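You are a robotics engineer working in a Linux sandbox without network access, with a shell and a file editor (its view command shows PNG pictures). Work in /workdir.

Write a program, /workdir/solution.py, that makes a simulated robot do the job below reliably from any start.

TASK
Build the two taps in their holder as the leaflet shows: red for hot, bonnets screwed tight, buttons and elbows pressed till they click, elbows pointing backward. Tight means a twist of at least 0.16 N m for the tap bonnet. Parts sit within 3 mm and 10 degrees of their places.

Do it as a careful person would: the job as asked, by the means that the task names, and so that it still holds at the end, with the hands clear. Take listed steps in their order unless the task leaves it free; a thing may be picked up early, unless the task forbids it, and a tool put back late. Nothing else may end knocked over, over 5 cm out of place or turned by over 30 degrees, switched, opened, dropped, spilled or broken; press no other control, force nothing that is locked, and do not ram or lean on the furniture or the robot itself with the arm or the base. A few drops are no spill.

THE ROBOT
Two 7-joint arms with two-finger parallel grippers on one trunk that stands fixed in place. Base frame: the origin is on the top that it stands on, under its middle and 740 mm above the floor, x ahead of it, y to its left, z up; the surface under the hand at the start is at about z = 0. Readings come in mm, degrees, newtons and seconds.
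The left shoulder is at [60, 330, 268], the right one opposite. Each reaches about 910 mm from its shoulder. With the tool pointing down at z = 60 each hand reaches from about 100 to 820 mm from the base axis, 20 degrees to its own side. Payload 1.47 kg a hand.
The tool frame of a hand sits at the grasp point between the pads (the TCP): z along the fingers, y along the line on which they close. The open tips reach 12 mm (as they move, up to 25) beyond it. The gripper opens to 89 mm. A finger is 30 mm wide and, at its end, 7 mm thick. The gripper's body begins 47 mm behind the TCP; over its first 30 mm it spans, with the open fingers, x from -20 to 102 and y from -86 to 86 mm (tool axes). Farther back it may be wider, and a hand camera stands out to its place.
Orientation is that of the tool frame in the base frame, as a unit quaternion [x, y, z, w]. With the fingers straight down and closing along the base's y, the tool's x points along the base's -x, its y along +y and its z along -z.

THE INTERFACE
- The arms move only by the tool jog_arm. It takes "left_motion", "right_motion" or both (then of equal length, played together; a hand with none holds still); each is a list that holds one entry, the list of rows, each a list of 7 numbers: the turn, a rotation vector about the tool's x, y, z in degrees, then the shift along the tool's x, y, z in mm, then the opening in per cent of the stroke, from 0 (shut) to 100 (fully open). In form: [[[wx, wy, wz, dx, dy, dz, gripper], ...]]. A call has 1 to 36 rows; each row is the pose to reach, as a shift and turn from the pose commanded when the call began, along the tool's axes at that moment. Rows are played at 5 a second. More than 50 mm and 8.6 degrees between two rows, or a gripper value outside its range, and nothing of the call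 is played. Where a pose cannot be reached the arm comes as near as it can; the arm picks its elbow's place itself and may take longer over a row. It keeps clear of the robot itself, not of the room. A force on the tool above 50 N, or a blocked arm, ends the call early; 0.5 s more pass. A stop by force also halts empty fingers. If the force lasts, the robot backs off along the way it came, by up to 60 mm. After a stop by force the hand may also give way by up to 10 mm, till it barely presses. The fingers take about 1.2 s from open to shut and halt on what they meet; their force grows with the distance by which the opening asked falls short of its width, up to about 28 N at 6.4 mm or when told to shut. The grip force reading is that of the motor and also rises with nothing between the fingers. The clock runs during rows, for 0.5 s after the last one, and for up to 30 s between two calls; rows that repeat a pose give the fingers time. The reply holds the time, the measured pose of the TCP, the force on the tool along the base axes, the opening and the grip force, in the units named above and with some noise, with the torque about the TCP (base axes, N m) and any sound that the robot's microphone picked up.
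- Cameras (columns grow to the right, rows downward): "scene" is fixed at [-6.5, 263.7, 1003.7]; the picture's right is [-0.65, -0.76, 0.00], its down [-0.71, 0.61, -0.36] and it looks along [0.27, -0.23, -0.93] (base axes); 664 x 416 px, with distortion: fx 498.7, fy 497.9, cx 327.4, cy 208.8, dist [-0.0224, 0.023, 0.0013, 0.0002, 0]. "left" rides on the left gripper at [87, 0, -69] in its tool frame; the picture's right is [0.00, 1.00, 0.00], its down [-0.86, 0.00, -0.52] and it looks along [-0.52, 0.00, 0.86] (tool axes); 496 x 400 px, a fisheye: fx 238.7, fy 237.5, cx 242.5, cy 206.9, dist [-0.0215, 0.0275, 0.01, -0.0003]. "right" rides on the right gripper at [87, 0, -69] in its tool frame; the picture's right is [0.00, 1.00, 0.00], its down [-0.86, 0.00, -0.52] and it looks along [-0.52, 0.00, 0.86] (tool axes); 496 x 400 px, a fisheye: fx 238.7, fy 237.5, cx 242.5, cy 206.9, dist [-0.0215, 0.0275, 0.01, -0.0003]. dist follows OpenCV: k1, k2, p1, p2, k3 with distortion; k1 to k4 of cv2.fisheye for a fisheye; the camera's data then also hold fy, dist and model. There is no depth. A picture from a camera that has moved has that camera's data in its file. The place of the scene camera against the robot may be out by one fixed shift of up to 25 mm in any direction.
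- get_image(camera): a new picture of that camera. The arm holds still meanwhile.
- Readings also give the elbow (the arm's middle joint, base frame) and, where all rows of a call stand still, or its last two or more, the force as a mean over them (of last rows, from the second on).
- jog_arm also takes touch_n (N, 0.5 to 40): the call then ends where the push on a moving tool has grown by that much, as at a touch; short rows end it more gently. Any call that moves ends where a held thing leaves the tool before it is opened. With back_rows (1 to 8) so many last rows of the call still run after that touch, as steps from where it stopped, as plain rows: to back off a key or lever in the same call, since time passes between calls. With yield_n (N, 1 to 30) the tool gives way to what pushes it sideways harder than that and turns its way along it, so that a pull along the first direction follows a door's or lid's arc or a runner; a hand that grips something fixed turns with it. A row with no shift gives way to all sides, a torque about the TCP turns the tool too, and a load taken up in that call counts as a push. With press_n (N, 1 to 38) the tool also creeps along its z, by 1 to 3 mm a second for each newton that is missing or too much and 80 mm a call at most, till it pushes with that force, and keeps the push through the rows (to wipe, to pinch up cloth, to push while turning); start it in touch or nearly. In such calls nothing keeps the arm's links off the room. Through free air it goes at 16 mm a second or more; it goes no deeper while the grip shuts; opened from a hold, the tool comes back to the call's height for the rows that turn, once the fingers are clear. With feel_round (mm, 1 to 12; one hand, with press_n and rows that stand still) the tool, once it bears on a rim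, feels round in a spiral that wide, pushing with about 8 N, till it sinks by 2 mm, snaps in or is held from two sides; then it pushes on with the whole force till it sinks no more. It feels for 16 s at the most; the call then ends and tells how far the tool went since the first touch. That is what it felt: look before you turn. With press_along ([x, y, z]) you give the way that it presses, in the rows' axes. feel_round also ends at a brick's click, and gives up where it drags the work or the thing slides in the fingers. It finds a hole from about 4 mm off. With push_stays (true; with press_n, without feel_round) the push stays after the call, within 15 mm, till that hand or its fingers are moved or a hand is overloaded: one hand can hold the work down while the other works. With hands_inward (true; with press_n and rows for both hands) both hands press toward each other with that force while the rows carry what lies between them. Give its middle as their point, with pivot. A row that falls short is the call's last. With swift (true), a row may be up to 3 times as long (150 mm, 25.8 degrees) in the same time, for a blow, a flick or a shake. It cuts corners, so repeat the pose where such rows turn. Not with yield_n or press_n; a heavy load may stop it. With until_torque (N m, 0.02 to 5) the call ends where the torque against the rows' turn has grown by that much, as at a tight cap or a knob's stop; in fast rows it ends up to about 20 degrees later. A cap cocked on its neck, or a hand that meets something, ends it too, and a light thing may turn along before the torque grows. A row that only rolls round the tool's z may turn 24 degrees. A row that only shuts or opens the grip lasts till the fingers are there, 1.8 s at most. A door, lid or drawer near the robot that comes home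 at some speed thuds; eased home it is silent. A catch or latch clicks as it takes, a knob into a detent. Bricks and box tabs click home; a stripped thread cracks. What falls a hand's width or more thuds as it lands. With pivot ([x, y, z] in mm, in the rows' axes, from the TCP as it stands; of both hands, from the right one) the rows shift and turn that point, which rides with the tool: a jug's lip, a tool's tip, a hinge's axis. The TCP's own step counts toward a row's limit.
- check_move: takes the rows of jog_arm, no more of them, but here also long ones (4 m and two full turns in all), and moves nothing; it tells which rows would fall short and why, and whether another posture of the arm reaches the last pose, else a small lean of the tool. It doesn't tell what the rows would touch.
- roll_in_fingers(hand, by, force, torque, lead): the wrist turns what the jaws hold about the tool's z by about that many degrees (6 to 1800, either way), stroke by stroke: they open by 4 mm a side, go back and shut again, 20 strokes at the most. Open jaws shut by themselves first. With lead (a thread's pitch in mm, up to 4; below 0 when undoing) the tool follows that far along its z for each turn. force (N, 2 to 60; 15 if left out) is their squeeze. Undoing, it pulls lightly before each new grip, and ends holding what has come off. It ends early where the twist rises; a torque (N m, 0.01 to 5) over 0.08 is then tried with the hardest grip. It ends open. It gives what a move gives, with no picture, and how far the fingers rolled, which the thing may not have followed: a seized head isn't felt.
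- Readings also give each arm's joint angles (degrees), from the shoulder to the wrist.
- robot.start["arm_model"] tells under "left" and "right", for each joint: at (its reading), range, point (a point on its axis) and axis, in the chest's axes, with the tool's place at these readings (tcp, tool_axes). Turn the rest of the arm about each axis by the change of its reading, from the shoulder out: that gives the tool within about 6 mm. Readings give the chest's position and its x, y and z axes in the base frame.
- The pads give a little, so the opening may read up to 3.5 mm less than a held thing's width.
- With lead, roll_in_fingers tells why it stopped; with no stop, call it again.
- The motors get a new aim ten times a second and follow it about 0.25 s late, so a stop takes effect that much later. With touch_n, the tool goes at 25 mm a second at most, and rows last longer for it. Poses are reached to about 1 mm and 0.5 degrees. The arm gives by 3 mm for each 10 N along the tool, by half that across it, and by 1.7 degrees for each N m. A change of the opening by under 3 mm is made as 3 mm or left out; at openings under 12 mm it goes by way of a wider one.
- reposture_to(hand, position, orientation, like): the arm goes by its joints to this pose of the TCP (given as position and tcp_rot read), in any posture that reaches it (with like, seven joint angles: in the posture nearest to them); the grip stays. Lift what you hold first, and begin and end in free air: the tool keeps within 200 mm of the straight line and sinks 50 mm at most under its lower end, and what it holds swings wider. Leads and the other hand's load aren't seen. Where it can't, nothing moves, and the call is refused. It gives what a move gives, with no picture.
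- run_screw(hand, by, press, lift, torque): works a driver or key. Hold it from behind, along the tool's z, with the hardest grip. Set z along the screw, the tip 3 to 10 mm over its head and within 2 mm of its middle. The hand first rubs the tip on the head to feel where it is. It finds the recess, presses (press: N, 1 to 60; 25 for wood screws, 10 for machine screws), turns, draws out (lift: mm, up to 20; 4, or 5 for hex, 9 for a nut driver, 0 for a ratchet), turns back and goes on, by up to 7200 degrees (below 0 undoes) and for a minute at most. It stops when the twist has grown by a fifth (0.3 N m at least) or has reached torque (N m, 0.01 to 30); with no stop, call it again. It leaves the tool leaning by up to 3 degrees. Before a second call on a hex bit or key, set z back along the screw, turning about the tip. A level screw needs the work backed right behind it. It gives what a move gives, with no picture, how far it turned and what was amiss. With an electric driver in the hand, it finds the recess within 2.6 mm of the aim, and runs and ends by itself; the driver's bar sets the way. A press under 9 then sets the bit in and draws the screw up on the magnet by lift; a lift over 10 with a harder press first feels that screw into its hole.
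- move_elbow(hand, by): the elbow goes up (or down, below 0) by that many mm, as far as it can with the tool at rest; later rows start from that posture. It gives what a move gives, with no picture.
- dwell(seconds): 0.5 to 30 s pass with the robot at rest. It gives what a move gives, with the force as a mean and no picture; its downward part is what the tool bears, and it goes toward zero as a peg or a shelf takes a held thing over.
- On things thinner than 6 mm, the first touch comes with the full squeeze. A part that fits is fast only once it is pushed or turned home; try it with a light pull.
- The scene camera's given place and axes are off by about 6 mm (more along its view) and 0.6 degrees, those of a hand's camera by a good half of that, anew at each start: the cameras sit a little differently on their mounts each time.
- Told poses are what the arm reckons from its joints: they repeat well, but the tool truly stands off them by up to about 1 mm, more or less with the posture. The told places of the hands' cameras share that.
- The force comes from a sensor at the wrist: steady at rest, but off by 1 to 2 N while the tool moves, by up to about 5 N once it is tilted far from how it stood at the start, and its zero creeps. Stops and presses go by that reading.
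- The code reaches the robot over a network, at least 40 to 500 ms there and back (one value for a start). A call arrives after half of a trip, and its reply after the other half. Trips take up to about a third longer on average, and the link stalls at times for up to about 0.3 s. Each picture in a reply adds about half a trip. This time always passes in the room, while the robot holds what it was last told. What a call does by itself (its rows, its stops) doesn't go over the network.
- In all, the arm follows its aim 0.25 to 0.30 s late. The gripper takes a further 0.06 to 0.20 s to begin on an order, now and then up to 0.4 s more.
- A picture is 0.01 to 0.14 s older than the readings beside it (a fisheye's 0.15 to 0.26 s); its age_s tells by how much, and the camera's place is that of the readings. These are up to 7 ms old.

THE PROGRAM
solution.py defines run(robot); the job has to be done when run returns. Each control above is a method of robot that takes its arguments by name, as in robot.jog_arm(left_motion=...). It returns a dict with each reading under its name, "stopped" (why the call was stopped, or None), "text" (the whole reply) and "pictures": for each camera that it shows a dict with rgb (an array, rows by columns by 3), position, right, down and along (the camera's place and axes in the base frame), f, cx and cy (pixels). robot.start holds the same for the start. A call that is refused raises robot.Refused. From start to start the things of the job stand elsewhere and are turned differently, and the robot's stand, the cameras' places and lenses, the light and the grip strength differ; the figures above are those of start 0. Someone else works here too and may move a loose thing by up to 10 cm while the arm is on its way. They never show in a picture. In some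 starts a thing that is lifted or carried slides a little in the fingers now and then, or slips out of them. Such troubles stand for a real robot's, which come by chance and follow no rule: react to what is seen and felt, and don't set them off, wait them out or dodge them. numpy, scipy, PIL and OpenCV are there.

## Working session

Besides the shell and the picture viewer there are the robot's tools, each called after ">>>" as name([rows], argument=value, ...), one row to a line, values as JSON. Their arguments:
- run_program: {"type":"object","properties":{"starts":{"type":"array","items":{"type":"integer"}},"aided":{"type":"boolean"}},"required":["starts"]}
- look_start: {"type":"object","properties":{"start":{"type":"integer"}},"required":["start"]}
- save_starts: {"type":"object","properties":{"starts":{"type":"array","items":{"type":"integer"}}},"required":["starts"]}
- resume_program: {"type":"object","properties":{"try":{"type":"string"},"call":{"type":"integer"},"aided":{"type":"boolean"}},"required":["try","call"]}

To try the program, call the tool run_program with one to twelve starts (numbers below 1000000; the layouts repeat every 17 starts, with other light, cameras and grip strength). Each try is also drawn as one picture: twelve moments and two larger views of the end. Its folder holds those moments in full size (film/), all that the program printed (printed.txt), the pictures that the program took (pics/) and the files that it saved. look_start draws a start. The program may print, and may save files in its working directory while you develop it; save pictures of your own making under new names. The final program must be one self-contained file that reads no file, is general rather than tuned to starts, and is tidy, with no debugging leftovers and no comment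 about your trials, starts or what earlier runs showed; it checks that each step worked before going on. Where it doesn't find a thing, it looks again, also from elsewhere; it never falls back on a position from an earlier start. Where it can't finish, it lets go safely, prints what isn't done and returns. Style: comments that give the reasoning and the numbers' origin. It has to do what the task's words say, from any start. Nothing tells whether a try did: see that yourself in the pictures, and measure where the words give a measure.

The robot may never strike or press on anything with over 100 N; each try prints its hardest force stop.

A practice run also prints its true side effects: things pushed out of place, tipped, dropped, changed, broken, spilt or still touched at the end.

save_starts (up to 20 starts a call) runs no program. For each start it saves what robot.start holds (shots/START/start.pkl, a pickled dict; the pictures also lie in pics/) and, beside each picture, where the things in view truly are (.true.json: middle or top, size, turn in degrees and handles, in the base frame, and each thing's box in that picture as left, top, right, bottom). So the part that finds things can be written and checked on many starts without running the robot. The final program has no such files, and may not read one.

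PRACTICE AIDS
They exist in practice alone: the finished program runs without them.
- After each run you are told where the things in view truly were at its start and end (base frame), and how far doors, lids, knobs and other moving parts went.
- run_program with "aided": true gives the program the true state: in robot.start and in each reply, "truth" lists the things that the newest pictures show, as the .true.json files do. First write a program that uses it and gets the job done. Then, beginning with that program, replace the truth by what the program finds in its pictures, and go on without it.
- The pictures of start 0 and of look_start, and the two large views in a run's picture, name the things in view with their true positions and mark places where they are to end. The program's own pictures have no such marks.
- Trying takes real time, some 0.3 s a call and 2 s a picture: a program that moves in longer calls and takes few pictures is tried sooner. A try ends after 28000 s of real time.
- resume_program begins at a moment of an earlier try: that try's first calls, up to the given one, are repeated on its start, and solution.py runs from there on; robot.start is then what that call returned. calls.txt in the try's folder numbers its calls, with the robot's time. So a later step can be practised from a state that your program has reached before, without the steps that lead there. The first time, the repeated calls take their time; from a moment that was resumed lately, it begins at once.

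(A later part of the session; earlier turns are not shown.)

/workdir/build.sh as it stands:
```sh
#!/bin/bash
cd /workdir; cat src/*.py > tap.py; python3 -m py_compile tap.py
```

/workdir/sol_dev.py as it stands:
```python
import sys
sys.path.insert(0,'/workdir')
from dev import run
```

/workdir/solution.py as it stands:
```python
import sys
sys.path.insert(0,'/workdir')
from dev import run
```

```bash
cd /workdir && cat src/75_handling.py src/50_holder.py src/55_clutter.py
```

```text
# ---------------------------------------------------------------- handling a part

TOUCH = 4.0   # N; the force reading is off by up to 2 N while the tool moves

# How far apart the tries lie when a part does not go in: about the play that it has there.
PLAY = {"block": 0.7, "seal": 0.8, "plunger": 1.5, "spring": 2.0, "washer": 1.0, "bonnet": 0.9, "button": 0.8, "elbow": 0.6}
# The aim itself, then two rings round it.
TRIES = np.array([np.zeros(3)] + [turn(Z, bearing) @ X * far for far, bearings in (
    (1, (0, 180, 60, 240, 120, 300)), (1.9, (30, 210, 90, 270, 150, 330)), (2.7, (0, 180, 60, 240, 120, 300))) for bearing in bearings])


def holds(arm, grip):
    """Whether the opening is the part's width; pads and rubber give, so it may read up to 3.5 mm less."""
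    return arm.opening == 0 and -3.5 < arm.width - grip.width < 2


def let_go(arm, grip):
    arm.fingers(grip.open)
    arm.move(standing_off(arm.aim), step=10)


def pick(arm, grip, room):
    """Takes a part that has just been seen closely, and lifts it."""
    part = grip.part
    arm.travel(standing_off(grip.pick), room, grip.open)
    seen = refine(part, [arm.look()])
    if seen.score < 0.4 * part.score or np.linalg.norm(seen.middle - part.middle) > 2.5:
        raise Trouble(f"the {part.kind} is no longer where it was seen")
    if arm.move(grip.pick, step=4, touch_n=TOUCH + 1):
        if np.linalg.norm((arm.pose - grip.pick)[:3, 3]) > 2.5:
            arm.move(standing_off(grip.pick), step=10)
            arm.barred.append(grip.pick)
            raise Trouble(f"the fingers met something on the way to the {part.kind}")
        arm.move(shifted(arm.aim, 1.2 * Z))
    arm.fingers(0)
    if not holds(arm, grip):
        width = arm.width
        let_go(arm, grip)
        arm.barred.append(grip.pick)
        raise Trouble(f"the fingers shut to {width:.1f} mm, which is not the {part.kind}")
    # The fingers centre the part between them; along the pads it stays where it was.
    grip.held = shifted(grip.held, (np.linalg.inv(arm.pose) @ part.T - grip.held)[:3, 3] * (1, 0, 1))


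def carry(arm, grip, T, room):
    """Takes the held part to a pose in free air."""
    arm.travel(grip.tool_for(T), room, 0.0, placed(grip.held, grip.part.shape.cloud[::7]))
    if not holds(arm, grip):
        raise Trouble(f"the {grip.part.kind} slipped out")


def has_slid(arm, grip):
    """Looks at the held part and, if it has slid in the fingers, corrects the grip.

    One picture gives no depth, so the part is taken to have slid the way its weight pulls.
    """
    shot, part = arm.look(), grip.part
    start, closing = arm.pose @ grip.held, arm.pose[:3, 1]
    down = unit(closing * closing[2] - Z)
    still, slid = (match(part.kind, part.colour, np.array([shifted(start, slide * down) for slide in slides]), [shot], 0, 1)[0]
                   for slides in (np.arange(-2, 2.1, 0.5), np.arange(2, 12, 0.5)))
    rough = slid if slid.score > still.score + 0.1 else still
    x, agree = np.array([(rough.T - start)[:3, 3] @ down, 0]), rough.score
    if not part.shape.coils:
        finer, agree = adjust(lambda x, _: shifted(rough.T, x[0] * down + x[1] * closing), rough.edges, (3, 0.5), [shot], (3, 2))
        x += finer
    slid = agree > 0.4 and x[0] > 1.8
    if slid:
        grip.held = np.linalg.inv(arm.pose) @ shifted(start, x[0] * down)
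    return slid, x, agree


def put_down(arm, grip, T, room):
    """Sets the held part down on the bench, in a pose that it can rest in."""
    carry(arm, grip, shifted(T, 15 * Z), room)
    if arm.move(grip.tool_for(shifted(T, 0.3 * Z)), step=2, touch_n=TOUCH):
        arm.move(shifted(arm.aim, 1.2 * Z))
    let_go(arm, grip)


def insert(arm, grip, seat, target, entry, room):
    """Lowers the held part on to its seat and lets go.

    seat is the place on the map, target the same as this arm has measured it, and entry the place of
    the stem's loose top, which the part has to find first.
    """
    kind = grip.part.kind
    mouth, rest, highest = SEATS[kind]
    for _ in range(3):
        seating = best_seating(arm, grip, seat, room, arm.q, slack=1.5)
        if seating is None:
            raise Trouble(f"the {kind} does not fit in as it is held")
        goal = target @ np.linalg.inv(seat) @ seating[1]
        lowest, off = goal[2, 3] - target[2, 3], (entry - target[:3, 3]) * (1, 1, 0)

        def at(height, aside):
            return grip.tool_for(shifted(goal, (height - lowest) * Z + aside))

        carry(arm, grip, shifted(goal, (max(mouth, 96 * (kind == "bonnet")) + 15 - lowest) * Z + off), room)
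        if not has_slid(arm, grip)[0]:
            break
    for aside in TRIES * PLAY[kind]:
        stop = arm.move(at(mouth + 3, off + aside), step=4, touch_n=TOUCH)
        stop = stop or arm.move(at(max(mouth - 4, lowest), off + aside), at(lowest, aside * (not off.any())), step=1.5, touch_n=TOUCH)
        if not holds(arm, grip):
            raise Trouble(f"the {kind} slipped out")
        height = (arm.pose @ grip.held)[2, 3] - target[2, 3]
        if not stop or height < highest + 1:
            if stop:
                arm.move(shifted(arm.aim, 1.2 * Z))
            let_go(arm, grip)
            return
        arm.move(shifted(arm.aim, max(mouth + 3 - height, 3) * Z), step=4)
    raise Trouble(f"the {kind} does not go in")


def upright(arms, points, yaws, spins, fingers, room):
    """The arm and the turn in which a hand, fingers down, can stand at a point and turn through the spins.

    points holds the place as each arm reckons it; the arm that is already out has the first call.
    """
    options = []
    for arm in arms:
        for yaw in yaws:
            poses = np.array([pose(tool_axes(yaw + spin), points[arm]) for spin in spins])
            merit, q = merits(arm, poses, max(fingers), room)
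            margin = room.elbowroom(placed(poses, finger_points(*fingers)), 1).min()
            if np.isfinite(merit).all() and np.abs(np.diff(q, axis=0)).max(initial=0) < 60:
                options.append((merit.min() + min(margin, 8) / 4 - arm.parked - abs(q[0, 6] - arm.q[6]) / 400, arm, yaw))
    if not options:
        raise Trouble("no hand can stand upright there")
    return max(options, key=lambda option: option[0])[1:]


def press(arm, touch, most, room):
    """Presses with the shut fingertips, which meet the part at the pose touch, till it clicks; tells whether it did."""
    arm.travel(shifted(touch, 15 * Z), room, 0.0)
    arm.wait()
    zero, arm.heard = arm.force, ""
    arm.move(shifted(touch, -2 * Z), step=1.5, touch_n=TOUCH)
    for _ in range(16):
        push = arm.force - zero
        if "snap" in arm.heard or push[2] > most:
            break
        # Under load the arm also gives sideways, by 0.15 mm a newton; left so, that would tip the block.
        arm.move(shifted(arm.aim, np.r_[0.15 * push[:2], -1.3]))
    arm.move(shifted(arm.aim, 20 * Z), step=5)
    return "snap" in arm.heard

# ---------------------------------------------------------------- the holder

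def holder_edges(sockets):
    edges = []
    for colour, side in SIDES.items():
        middle, drop = np.array([-34, side * SPACING, PLATE + 0.2]), DROPS[colour]
        for way in (1, -1):
            edges.append(line(middle + way * 10 * X - 27 * Y, middle + way * 10 * X + 27 * Y, way * X, drop, 16))
            edges.append(line(middle + way * 27 * Y - 10 * X, middle + way * 27 * Y + 10 * X, way * Y, drop, 6))
        if sockets:
            edges.append(ring(np.array([0, side * SPACING, SOCKET_TOP]), 14.05, BRIGHT, 32))
    return np.concatenate(edges)


def holder_in(shot):
    """The holder's pose from its two labels, 54 by 20 mm each, or None."""
    labels = {colour: [] for colour in SIDES}
    for colour in SIDES:
        for outline in shot.blobs(colour):
            flat = shot.at_height(outline, PLATE)[:, :2].astype(np.float32)
            middle, size, angle = cv2.minAreaRect(flat)
            if abs(max(size) - 53) < 8 and abs(min(size) - 19) < 6 and shot.holds(outline).all():
                labels[colour].append((np.r_[middle, 0], angle + 90 * (size[1] > size[0])))
    for (hot, hot_angle), (cold, cold_angle) in itertools.product(labels["red"], labels["blue"]):
        across = heading(hot - cold)
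        askew = max(abs(wrap(2 * (angle - across))) / 2 for angle in (hot_angle, cold_angle))
        if abs(np.linalg.norm(hot - cold) - 2 * SPACING) < 9 and askew < 12:
            R = turn(Z, across - 90)
            return pose(R, (hot + cold) / 2 + R @ (34, 0, 0))
    return None


def view_of(point, yaw, lean, distance, off):
    """The tool pose whose camera sees the point from a distance, off degrees from the tool's z."""
    R = tool_axes(yaw, lean)
    return pose(R, point - R @ (CAMERA + distance * turn(Y, -off) @ Z))


def calibrate(arm, shots):
    """Fits the camera's mount and the holder's pose, as this arm reckons it, to pictures from all round."""
    sightings = [(shot, holder_in(shot)) for shot in shots]
    sightings = [(shot, T) for shot, T in sightings if T is not None]
    if len(sightings) < 5:
        raise Trouble(f"the {arm.side} camera saw the holder's labels in too few pictures")
    shots, first = [shot for shot, _ in sightings], sightings[0][1]
    labels = np.array([(-34, SPACING, PLATE), (-34, -SPACING, PLATE)])
    pixels = [shot.project(placed(T, labels)) for shot, T in sightings]
    spread = np.r_[8, 8, 8, 0.5, 0.5, 0.5, 1, 20, 20, 1, 5]
    start = np.zeros(len(spread))

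    def place(x, shot):
        x = x + start
        shot.mount(x[:7])
        return shifted(first @ pose(turn(Z, x[10])), x[7:10])

    def label_misses(x):
        poses = [place(x, shot) for shot in shots]
        return np.r_[np.ravel([shot.project(placed(T, labels)) - uv for shot, T, uv in zip(shots, poses, pixels)]), x / spread]

    # The mount may be 10 mm out, too far for edges to find each other, so the labels' middles go first.
    start = optimize.least_squares(label_misses, np.zeros(len(spread)), loss="soft_l1").x
    edges = holder_edges(sockets=True)
    x, agree = adjust(place, lambda eye: edges, spread, shots, (3, 2, 2))
    if agree < 0.6:
        raise Trouble(f"the {arm.side} camera's pictures of the holder do not agree")
    arm.mount, arm.holder = (x + start)[:7], place(x, shots[0])
    return agree


# ---------------------------------------------------------------- what else stands on the bench

def clutter_in(shots):
    """Points on the edges of whatever stands higher than 35 mm.

    Each picture is cast on one level after another. An edge lies on the level where the other
    pictures show an edge of the same direction at the same place.
    """
    cell, corner, size = 2.5, np.array([-150, -900]), (720, 360)
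    levels = np.arange(0, 181, 4.0)
    focal, half = 110, 140
    square = np.stack(np.meshgrid(*[np.arange(-half, half + 1.0)] * 2, indexing="ij"), -1) / focal
    views = []
    for shot in shots:
        # The picture as a plain camera that looks straight down would give it, rows along x, columns along y.
        points = shot.eye + 300 * np.dstack([square, -np.ones(square.shape[:2])])
        light = shot.sample(shot.project(points), cv2.GaussianBlur(shot.light(), (0, 0), 1.2))
        slope = np.dstack(np.gradient(light))
        seen = ndimage.binary_erosion(shot.sees(points), iterations=3)
        slope *= seen[..., None] / np.sqrt(np.sum(slope ** 2, 2, keepdims=True) + 0.03 ** 2)
        views.append((shot.eye, np.dstack([slope, np.sum(slope ** 2, 2), seen]).astype(np.float32)))
    agreement = []
    for z in levels:
        total = np.zeros((*size[::-1], 4), np.float32)
        for eye, view in views:
            if eye[2] > z + 40:
                zoom = (eye[2] - z) / focal / cell
                x, y = (eye[:2] - corner) / cell - zoom * half
                total += cv2.warpAffine(view, np.array([[zoom, 0, y], [0, zoom, x]]), size)
        count = total[..., 3]
        # The mean product of two pictures' slopes; few pictures count for less.
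        pairs = (np.sum(total[..., :2] ** 2, 2) - total[..., 2]) / (count * (count - 1) + 6)
        agreement.append(cv2.GaussianBlur(pairs, (0, 0), 1.0))
    agreement, found = np.array(agreement), []
    for index, (eye, view) in enumerate(views):
        rays = eye[:2] + square[view[..., 2] > 0.5][:, None] * (eye[2] - levels)[:, None]
        i, j = np.moveaxis(np.rint((rays - corner) / cell).astype(int), -1, 0)
        along = agreement[np.arange(len(levels)), i.clip(0, size[1] - 1), j.clip(0, size[0] - 1)]
        best, row = along.argmax(1), np.arange(len(along))
        rival = np.where(np.abs(levels - levels[best, None]) > 20, along, 0).max(1)
        sure = (along[row, best] > np.maximum(0.12, 1.5 * rival)) & (levels[best] > 35) & (i[row, best] < size[1])
        found.append(np.c_[rays[row, best], levels[best], np.full(len(row), index)][sure])
    found = np.concatenate(found)
    # A point stands only where at least three pictures put it.
    voxels = np.unique(np.c_[np.rint(found[:, :3] / 8), found[:, 3]], axis=0)[:, :3]
    voxels, votes = np.unique(voxels, axis=0, return_counts=True)
    return voxels[votes >= 3] * 8


def leaflet_in(points):
    """The leaflet, a sheet 420 mm wide and 265 high that leans back by 35 degrees, as points on top of it.

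    Only its lower part is in view. Also tells which of the points belong to it.
    """
    slope, best = np.tan(np.radians(55)), (0, None, None)
    for yaw in range(-20, 21):
        local = points @ turn(Z, yaw)
        # Cast along the slope on to the bench, the sheet's points gather on its lower edge.
        votes = np.histogram2d(local[:, 0] - local[:, 2] / slope, local[:, 1], (np.arange(300, 702, 2), np.arange(-900, 905, 5)))[0]
        votes = ndimage.gaussian_filter(ndimage.uniform_filter(votes, (3, 82)), 1.5)
        i, j = np.unravel_index(votes.argmax(), votes.shape)
        best = max(best, (votes.max(), yaw, (301 + 2 * i, 5 * j - 900, 0)), key=lambda entry: entry[0])
    if best[1] is None:
        raise Trouble("the leaflet was not found")
    T = pose(turn(Z, best[1])) @ pose(p=best[2])
    x, y, z = placed(np.linalg.inv(T), points).T
    T = T @ pose(p=np.percentile(y[(np.abs(x - z / slope) < 8) & (np.abs(y) < 245)], (1, 99)).mean() * Y)
    ramp, local = box((-6, -222, 0), (300, 222, 0), 1.5), placed(np.linalg.inv(T), points)
    return (placed(T, ramp + np.minimum(slope * (ramp[:, :1] + 8), 275) * Z),
            (local[:, 0] > -15) & (np.abs(local[:, 1]) < 235))


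def filled(points):
    """Points on top of the solid things whose edges were found; a stray point with few neighbours is left out."""
    points = points[spatial.KDTree(points).query_ball_point(points, 17, return_length=True) > 3]
    if not len(points):
        return np.zeros((0, 3))
    low = points.min(0) * (1, 1, 0) - (60, 60, 0)
    cells = ((points - low)[:, :2] / 4).astype(int)
    heights = np.zeros(cells.max(0) + 16, np.float32)
    np.maximum.at(heights, tuple(cells.T), points[:, 2].astype(np.float32) + 4)
    # A lid shows only by its rim, so whatever a disc of 70 mm cannot enter is filled in.
    heights = cv2.morphologyEx(cv2.dilate(heights, np.ones((2, 2))), cv2.MORPH_CLOSE, cv2.getStructuringElement(cv2.MORPH_ELLIPSE, (17, 17)))
    heights = np.kron(heights, np.ones((2, 2)))
    return np.c_[np.argwhere(heights) * 2 - 3, heights[heights > 0]] + low
```

```bash
cd /workdir && cat src/60_finding.py
```

```text
# ---------------------------------------------------------------- finding the parts

KINDS = {"orange": ["seal"], "brass": ["washer"], "red": ["plunger", "button", "elbow"],
         "blue": ["plunger", "button", "elbow"]}


class Part:
    """A part: its kind, its colour (white or steel if it has no strong one), its pose and how well that fits."""

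    def __init__(self, kind, colour, T, score=0.0):
        self.kind, self.colour, self.T, self.score = kind, colour, T, score
        self.shape = SHAPES[kind]

    @property
    def middle(self):
        return placed(self.T, self.shape.middle)

    @property
    def cloud(self):
        return placed(self.T, self.shape.cloud)

    def edges(self, eye, among=()):
        """The edge points that show from an eye, among other parts: the outline by its colour, creases by their shading."""
        edges, outline, visible = (array[0] for array in self.shape.edges(eye[None]))
        for other in among:
            T = np.linalg.inv(other.T) @ self.T
            visible &= other.shape.misses(placed(T, eye[None]), placed(T, edges[None, :, 0] + edges[:, 2]))[1][0]
        drops = outline[:, None, None] * np.array(DROPS.get(self.colour, (0, 0, 0)))
        return np.concatenate([edges, drops], 1)[visible]


def best_views(shots, point, radius, count=6):
    """The nearest pictures that show all round a point."""
    around = point + radius * np.array([X, -X, Y, -Y, 0.5 * Z, -0.3 * Z])
    shots = sorted(shots, key=lambda shot: np.linalg.norm(shot.eye - point))
    return [shot for shot in shots[:3 * count] if unit(shot.eye - point)[2] > 0.55 and shot.sees(around).all()][:count]


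def edge_field(shot, colour, window, zoom):
    """Where a part of the colour may have an edge in a window of a picture, with zoom pixels to the millimetre."""
    if colour in HUES:
        # The colour's strength is scaled to run from 0 to 1; blurred as it is, its edge then has a slope of a quarter.
        strength = np.maximum(cv2.GaussianBlur(shot.rgb[window] / shot.cast, (0, 0), 0.8) @ np.float32(DROPS[colour]), 0)
        most, tint = (cv2.dilate(image, np.ones((7, 7))) for image in (strength, shot.tints([colour], window)))
        return -4 * np.dstack(np.gradient(strength)[::-1]) * (tint / (most + 3))[..., None]
    # White and steel may be lighter or darker than what is behind them, so only an edge's direction counts.
    texture = shot.texture(1.0 if colour == "steel" else 0.6, window)
    field = texture[..., :2] / (texture[..., 2:] + 8 * shot.grain)
    # Wire glints in spots, which tells a coil from the straight edge of something else.
    return field * np.minimum(shot.spots(1.5 * zoom, window) / 1.5, 1)[..., None] if colour == "steel" else field


def match(kind, colour, poses, views, within, step):
    """Of the poses, each shifted on the level by up to within, the one whose edges the pictures bear out best."""
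    shape, steps = SHAPES[kind], np.arange(-within, within + 0.01, step)
    offsets = np.array([(x, y, 0) for x in steps for y in steps if np.hypot(x, y) < within + step])
    scores, counts = np.zeros((len(poses), len(offsets))), np.zeros(len(poses))
    middle = placed(poses, shape.middle[None]).mean((0, 1))
    for shot in views:
        edges, outline, visible = shape.edges(placed(np.linalg.inv(poses), shot.eye[None])[:, 0])
        shows = outline if colour in HUES else visible
        which = np.nonzero(shows)[0]
        uv, _, normal = shot.trace(carried(poses[which], edges[shows]))
        pixels = uv[:, None] + (shot.project(middle + offsets) - shot.project(middle))
        low, high = (np.clip(bound, 0, shot.rgb.shape[1::-1]).astype(int) for bound in (uv.min(0) - 30, uv.max(0) + 30))
        field = edge_field(shot, colour, np.s_[low[1]:high[1], low[0]:high[0]], shot.scale[0] / np.linalg.norm(middle - shot.eye))
        if colour not in HUES:
            normal = np.c_[normal[:, 0] ** 2 - normal[:, 1] ** 2, 2 * normal[:, 0] * normal[:, 1]]
        fits = np.einsum("ijk,ik->ij", shot.sample(pixels - low, field), normal.astype(np.float32))
        scores += np.add.reduceat(fits, np.searchsorted(which, np.arange(len(poses))))
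        counts += shows.sum(1)
    # An edge that is not there counts against the pose, so that a larger shape does not win by its size.
    # Few things lie upside down, so that needs more proof.
    gain = scores - (((0.05 if shape.coils else 0.3) + 0.08 * (poses[:, 2, 2] < -0.5)) * counts)[:, None]
    best, offset = np.unravel_index(gain.argmax(), gain.shape)
    return Part(kind, colour, shifted(poses[best], offsets[offset]), scores[best, offset] / counts[best]), gain.max() / len(views)


def recognise(kinds, colour, place, floors, shots, within=6.0):
    """The part, in one of its resting poses near a place, that fits the pictures best; None if they do not show it."""
    fits = []
    for kind in kinds:
        shape = SHAPES[kind]
        views = best_views(shots, place * (1, 1, 0) + (floors[0] + shape.middle[2]) * Z, shape.radius + 5)
        poses = np.array([pose(turn(Z, yaw), (*place[:2], floor)) @ rest for floor in floors for rest in shape.rests
                          for yaw in ([0] if shape.round and abs(rest[2, 2]) > 0.99 else range(0, 360, 15))])
        if views:
            fits.append(match(kind, colour, poses, views, within, 1.2))
    return max(fits, key=lambda fit: fit[1])[0] if fits else None


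def block_at(chamber, shots):
    """The whole block, given one of its chambers."""
    views = best_views(shots, chamber.middle, 60, 4) or best_views(shots, chamber.middle, 20, 4)
    part = chamber
    for yaws, within in ((range(0, 360, 6), 1.2), (np.arange(-4, 4.1), 2.4)):
        yaws = heading(part.T[:3, 0]) + np.array(yaws)
        poses = np.array([pose(turn(Z, yaw), chamber.T[:3, 3]) @ pose(p=y * Y) for yaw in yaws for y in TAPS])
        halves = [match("block", "white", half, views, within, 1.2) for half in np.array_split(poses, 4)]
        part = max(halves, key=lambda fit: fit[1])[0]
    return part


def refine(part, shots, tilt=0.0, rise=0.0, among=()):
    """Fits a part's pose closely, by the edges that other parts do not hide.

    tilt (degrees) and rise (mm) say how freely it may leave the pose it has.
    """
    middle, start = part.middle, part.T
    if part.shape.coils:
        # Thin wire has no edges to speak of, so the search is repeated in finer steps.
        yaws = [0] if abs(start[2, 2]) > 0.99 else range(-12, 13, 3)
        poses = np.array([pose(turn(Z, yaw), middle) @ shifted(start, -middle) for yaw in yaws])
        return match(part.kind, part.colour, poses, best_views(shots, middle, 10) or shots, 1.5, 0.3)[0]

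    def place(x, shot):
        return pose(turn(x[3:], 1), middle + x[:3]) @ shifted(start, -middle)

    x, agree = adjust(place, lambda eye: part.edges(eye, among), np.array([5, 5, rise, tilt, tilt, 15]) + 0.001, shots, (3, 2, 2))
    return Part(part.kind, part.colour, place(x, None), agree)


def settle(part, shots):
    """A loose part's pose, closely. It lies as it would on a level unless it plainly leans on an edge."""
    free = part
    for _ in range(2):
        free = refine(free, shots, tilt=10, rise=3)
    leaning = np.linalg.norm(rotvec(free.T[:3, :3] @ part.T[:3, :3].T)[:2]) > 8
    level = refine(part, shots, rise=0.5)
    return free if leaning and free.score > level.score + 0.05 else level


def plan_views(shots, low, high, levels):
    """Maps of the bench at some heights, 2 mm to a cell: each strong colour, how spotted it is and how dark."""
    axes = [np.arange(a, b, 2.0) for a, b in zip(low, high)]
    grid = np.stack(np.meshgrid(*axes, [0], indexing="ij"), -1)[:, :, 0]
    total = np.zeros((len(levels), *grid.shape[:2], 7), np.float32)
    for shot in shots:
        window = tuple(slice(*np.searchsorted(axis, middle + np.array([-1.2, 1.2]) * shot.eye[2]))
                       for axis, middle in zip(axes, shot.eye))
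        if grid[window].size:
            light = shot.light()
            images = shot.tints(HUES), np.dstack([shot.spots(3 * shot.scale[0] / shot.eye[2]),
                                                  np.percentile(light[:220], 75) - light, np.ones_like(light)])
            for level, z in zip(total, levels):
                points = grid[window] + z * Z
                uv, weight = shot.project(points), shot.sees(points) * np.clip(unit(shot.eye - points)[..., 2] - 0.6, 0, 1)
                level[window] += weight[..., None] * np.dstack([shot.sample(uv, image) for image in images])
    maps = np.moveaxis(total[..., :-1] / (total[..., -1:] + 0.03), -1, 0)
    return grid, dict(zip((*HUES, "spots", "dark"), maps), seen=total[0, ..., -1])


def board_in(shots, grid, dark):
    """The parts board, a dark rectangle of 220 by 190 mm, or None."""
    # What a disc of 70 mm cannot enter is a part at the board's edge.
    inner = ndimage.distance_transform_edt(ndimage.binary_fill_holes(dark)) > 17
    labels, count = ndimage.label(inner)
    for label in range(1, count + 1):
        middle, size, angle = cv2.minAreaRect(grid[labels == label][:, :2].astype(np.float32))
        if abs(min(size) + 70 - 190) < 15 and abs(max(size) + 70 - 220) < 15:
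            first = pose(turn(Z, angle + 90 * (size[1] > size[0])), (*middle, 0))
            corners = np.array([(110, 95, BOARD), (-110, 95, BOARD), (-110, -95, BOARD), (110, -95, BOARD)])
            edges = np.concatenate([line(a, b, np.cross(unit(b - a), Z), -BRIGHT, 20) for a, b in zip(corners, np.roll(corners, -1, 0))])

            def place(x, shot):
                return first @ pose(turn(Z, x[2]), (*x[:2], 0))

            return place(adjust(place, lambda eye: edges, (5, 5, 3), best_views(shots, first[:3, 3], 20), (4, 2))[0], None)
    return None


class Bench:
    """What is known to stand where."""

    def __init__(self, arms):
        # The mast between the arms with its foot and bracket, and the arms' feet with their flanges and plugs.
        # A wall behind the mast keeps the arms in front of it.
        self.fixed = [tube(30, 600, 600, 1.5), tube(50, 48, 48, 1.5), box((-110, -35, 103), (67, 35, 103), 1.5),
                      box((-250, -25, 600), (0, 25, 600), 1.5)]
        self.fixed += [cloud + arm.foot for arm in arms for cloud in (
            tube(65, 22, 22, 1.5), tube(50, 200, 200, 1.5), box((-100, -40, 70), (-45, 40, 70), 1.5))]
        self.holder = self.board = None
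        self.missed = []   # the kinds of the parts that have gone missing, and where they last were
        self.clutter, self.rails, self.pegs = [], [], []
        self.loose, self.fitted = [], []
        self.specks = []   # small grey things, which may be springs that were not seen well enough

    def room(self, without=None):
        clouds = self.fixed + self.clutter + self.rails + self.pegs
        clouds += [part.cloud for part in self.loose + self.fitted if part is not without]
        clouds += [tube(3, 10, 10, 1) + speck.T[:3, 3] for speck in self.specks if speck is not without]
        if self.holder is not None:
            # The plate, the tabs by which it is screwed down, and the sockets.
            clouds += [placed(self.holder, cloud) for cloud in (
                box((-49, -84, PLATE), (67, 84, PLATE), 1), box((-12, -104, PLATE), (12, 104, PLATE), 1),
                *(tube(14, SOCKET_TOP, SOCKET_TOP, 1, (0, y)) for y in TAPS))]
        if self.board is not None:
            clouds.append(placed(self.board, box((-110, -95, BOARD), (110, 95, BOARD), 1)))
        return Room(clouds)

    def floors(self, point, margin=12):
        """The heights on which something at a point may stand."""
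        heights = [0.0]
        for T, middle, half, top in ((self.board, (0, 0), (110, 95), BOARD), (self.holder, (9, 0), (58, 84), PLATE)):
            if T is not None:
                inside = (half - np.abs(placed(np.linalg.inv(T), point)[:2] - middle)).min()
                heights = [top] if inside > margin else heights + [top] * int(inside > -margin)
        return heights

    def clearings(self, room):
        """Places on the bare bench near the holder with 50 mm free all round, the roomiest first."""
        free = ndimage.distance_transform_edt(room.grown[1] == 0)
        places = np.array([(x, self.holder[1, 3] + y, 0) for x in range(160, 481, 20) for y in range(-400, 401, 20)])
        width = free.take(room.cells(places)).clip(None, 130) - np.linalg.norm(places - self.holder[:3, 3], axis=1) / 20
        found = []
        for place in places[np.argsort(-width)]:
            if free.take(room.cells(place)) > 50 and all(np.linalg.norm(place - other) > 90 for other in found):
                found.append(place)
        return found

    def candidates(self, kind, colour):
        """The loose parts that may be the one wanted, the likeliest first."""
        parts = [part for part in self.loose if part.kind == kind and (part.colour == colour or part.colour not in SIDES)]
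        specks = [speck for speck in self.specks if speck.kind == kind and speck.score > 0]
        return [part for group in (parts, specks) for part in sorted(group, key=lambda part: -part.score)]

    def forget(self, part):
        self.loose, self.specks = ([other for other in group if other is not part] for group in (self.loose, self.specks))

    def chart(self, shots):
        """Takes stock of the whole bench. The parts lie within 490 mm to either side of the holder."""
        points = clutter_in(shots)
        leaflet, on_it = leaflet_in(points)
        points = points[~on_it]
        # The pictures end about 630 mm ahead; cartons may stand there.
        self.clutter = [leaflet, filled(points[points[:, 2] > LOOSE_TOP]), box((630, -700, 100), (750, 900, 100), 2)]
        self.scan(shots, np.array([300, self.holder[1, 3], 0]), np.array([340, 490]), close=False)
        # Low edges that belong to no part are clutter too.
        parts = spatial.KDTree(np.concatenate([part.cloud[:, :2] for part in self.loose] + [np.zeros((1, 2))]))
        self.clutter.append(filled(points[parts.query(points[:, :2])[0] > 16]))
        things = spatial.KDTree(np.concatenate(self.clutter)[:, :2])
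        self.specks = [speck for speck in self.specks if things.query(speck.middle[:2])[0] > 10]

    def scan(self, shots, middle, half, close):
        """Looks for loose parts within half (x and y) of a point, and takes down what it finds."""
        grid, maps = plan_views(shots, middle[:2] - half, middle[:2] + half, (7, 20, 56))
        local = placed(np.linalg.inv(self.holder), grid)
        local[..., 1] = np.abs(local[..., 1])
        if self.board is None:
            self.board = board_in(shots, grid, (maps["dark"][0] > 0.4) & (np.abs(local[..., :2] - (9, 0)) > (64, 90)).any(-1))
        # Nothing is looked for at the rim of what was seen, nor behind the robot.
        seen = maps["seen"] > (0.5 if close else 0.2)
        inner = ndimage.binary_erosion(seen, iterations=8) & (grid[..., 0] > -10)
        taken = ~seen | (np.linalg.norm(local[..., :2] - (0, SPACING), axis=-1) < 16)

        def cells(points):
            return tuple(np.rint((points[..., :2] - grid[0, 0, :2]) / 2).astype(int).clip(0, np.array(taken.shape) - 1).T)

        def take(cloud, margin):
            free = np.ones_like(taken)
            free[cells(cloud)] = False
            taken[ndimage.distance_transform_edt(free) <= margin / 2] = True

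        def peaks(level, least):
            spots = maps["spots"][level]
            top = (spots == ndimage.maximum_filter(spots, 7)) & (spots > least) & inner & ~taken
            return grid[top][np.argsort(-spots[top])]

        take(np.concatenate(self.fixed + self.clutter + [part.cloud for part in self.fitted]), 3)
        label = (np.abs(local[..., :2] - (-34, SPACING)) < (14, 31)).all(-1)
        found = []
        for colour, kinds in KINDS.items():
            labels, count = ndimage.label((maps[colour][:2].max(0) > 0.5) & ~taken & ~(label & (colour in SIDES)))
            for patch in (labels == k + 1 for k in range(count)):
                # The smallest part, a washer on its edge, covers 90 square mm; an elbow, blurred by its height, 1300.
                if 12 < patch.sum() < 400 and inner[patch].any():
                    place = grid[patch].mean(0)
                    part = recognise(kinds, colour, place, self.floors(place) + [RAIL] * (colour == "brass"), shots)
                    if part is not None and part.score > 0.35:
                        found.append(part)
        if self.board is not None and not self.rails:
            # Rails and pegs are as dark as the board. A rail lies under each washer, a peg 55 mm from it across the board's middle.
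            for part in found:
                if part.kind == "washer" and part.T[2, 3] > PLATE + 1:
                    x, y, _ = placed(np.linalg.inv(self.board), part.middle)
                    self.rails.append(placed(self.board, box((x - 15, y - 4, RAIL), (x + 15, y + 4, RAIL), 1)))
                    self.pegs.append(placed(self.board, tube(3.5, 15, 15, 1, (x - 55 * np.sign(x), y))))
        for cloud in [part.cloud for part in found] + self.rails:
            take(cloud, 5)
        # The labels' letters, the screws in the tabs and the corners of plate and board make spots too.
        taken |= label | (np.linalg.norm(local[..., :2] - (0, 97), axis=-1) < 14)
        take(placed(self.holder, np.array([(x, y, 0) for x in (-49, 67) for y in (-84, 84)])), 6)
        if self.board is not None:
            take(placed(self.board, np.array([(x, y, 0) for x in (-110, 110) for y in (-95, 95)])), 6)
        if not self.fitted:
            chambers = [recognise(["chamber"], "white", place, self.floors(place), shots, 12) for place in peaks(2, 2.5)[:25]]
            chambers = sorted((part for part in chambers if part is not None and part.score > 0.45), key=lambda part: -part.score)
            blocks = [block_at(chamber, shots) for chamber in chambers[:2]]
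            if blocks and max(block.score for block in blocks) > 0.35:
                found.append(max(blocks, key=lambda block: block.score))
                take(found[-1].cloud, 8)
        for place in peaks(1, 2.5):
            if not taken[cells(place)]:
                part = recognise(["bonnet"], "white", place, self.floors(place), shots, 12)
                if part is not None and part.score > 0.5 and not taken[cells(part.middle)]:
                    found.append(part)
                    take(part.cloud, 6)
        specks = []
        for place in peaks(0, 1.8):
            part = None if taken[cells(place)] else recognise(["spring"], "steel", place, self.floors(place), shots, 3.6)
            on_peg = any(np.linalg.norm((peg.mean(0) - place)[:2]) < 6 for peg in self.pegs)
            if part is not None and part.score > (0.5 if on_peg else 0.3):
                found.append(part)
                take(part.cloud, 4)
            elif part is not None:
                # From afar a spring on the grey bench is no more than a speck; on the dark board it stands out.
                likely = not close and max(self.floors(place, 0)) == 0
                specks.append(Part("spring", "steel", pose(p=place + max(self.floors(place, 0)) * Z),
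                                   likely * (part.score + 0.1 * maps["spots"][0][cells(place)])))

        def same_place(a, b):
            return np.linalg.norm((a.middle - b.middle)[:2]) < 12

        # Close pictures show their middle well. Elsewhere they are no better than those before, and a miss proves nothing.
        known = [part for part in self.loose if not close or np.linalg.norm((part.middle - middle)[:2]) > 45]
        found = [new for new in found if not any(same_place(old, new) and old.kind != new.kind and old.score > new.score for old in known)]
        self.loose = [old for old in known if not any(same_place(old, new) for new in found)] + found
        self.specks = [speck for speck in [old for old in self.specks if not inner[cells(old.middle)]] + specks
                       if not any(same_place(speck, part) for part in self.loose)]
```

```bash
cd /workdir && ./build.sh && cp sol_dev.py solution.py
```

```text
(no output)
```

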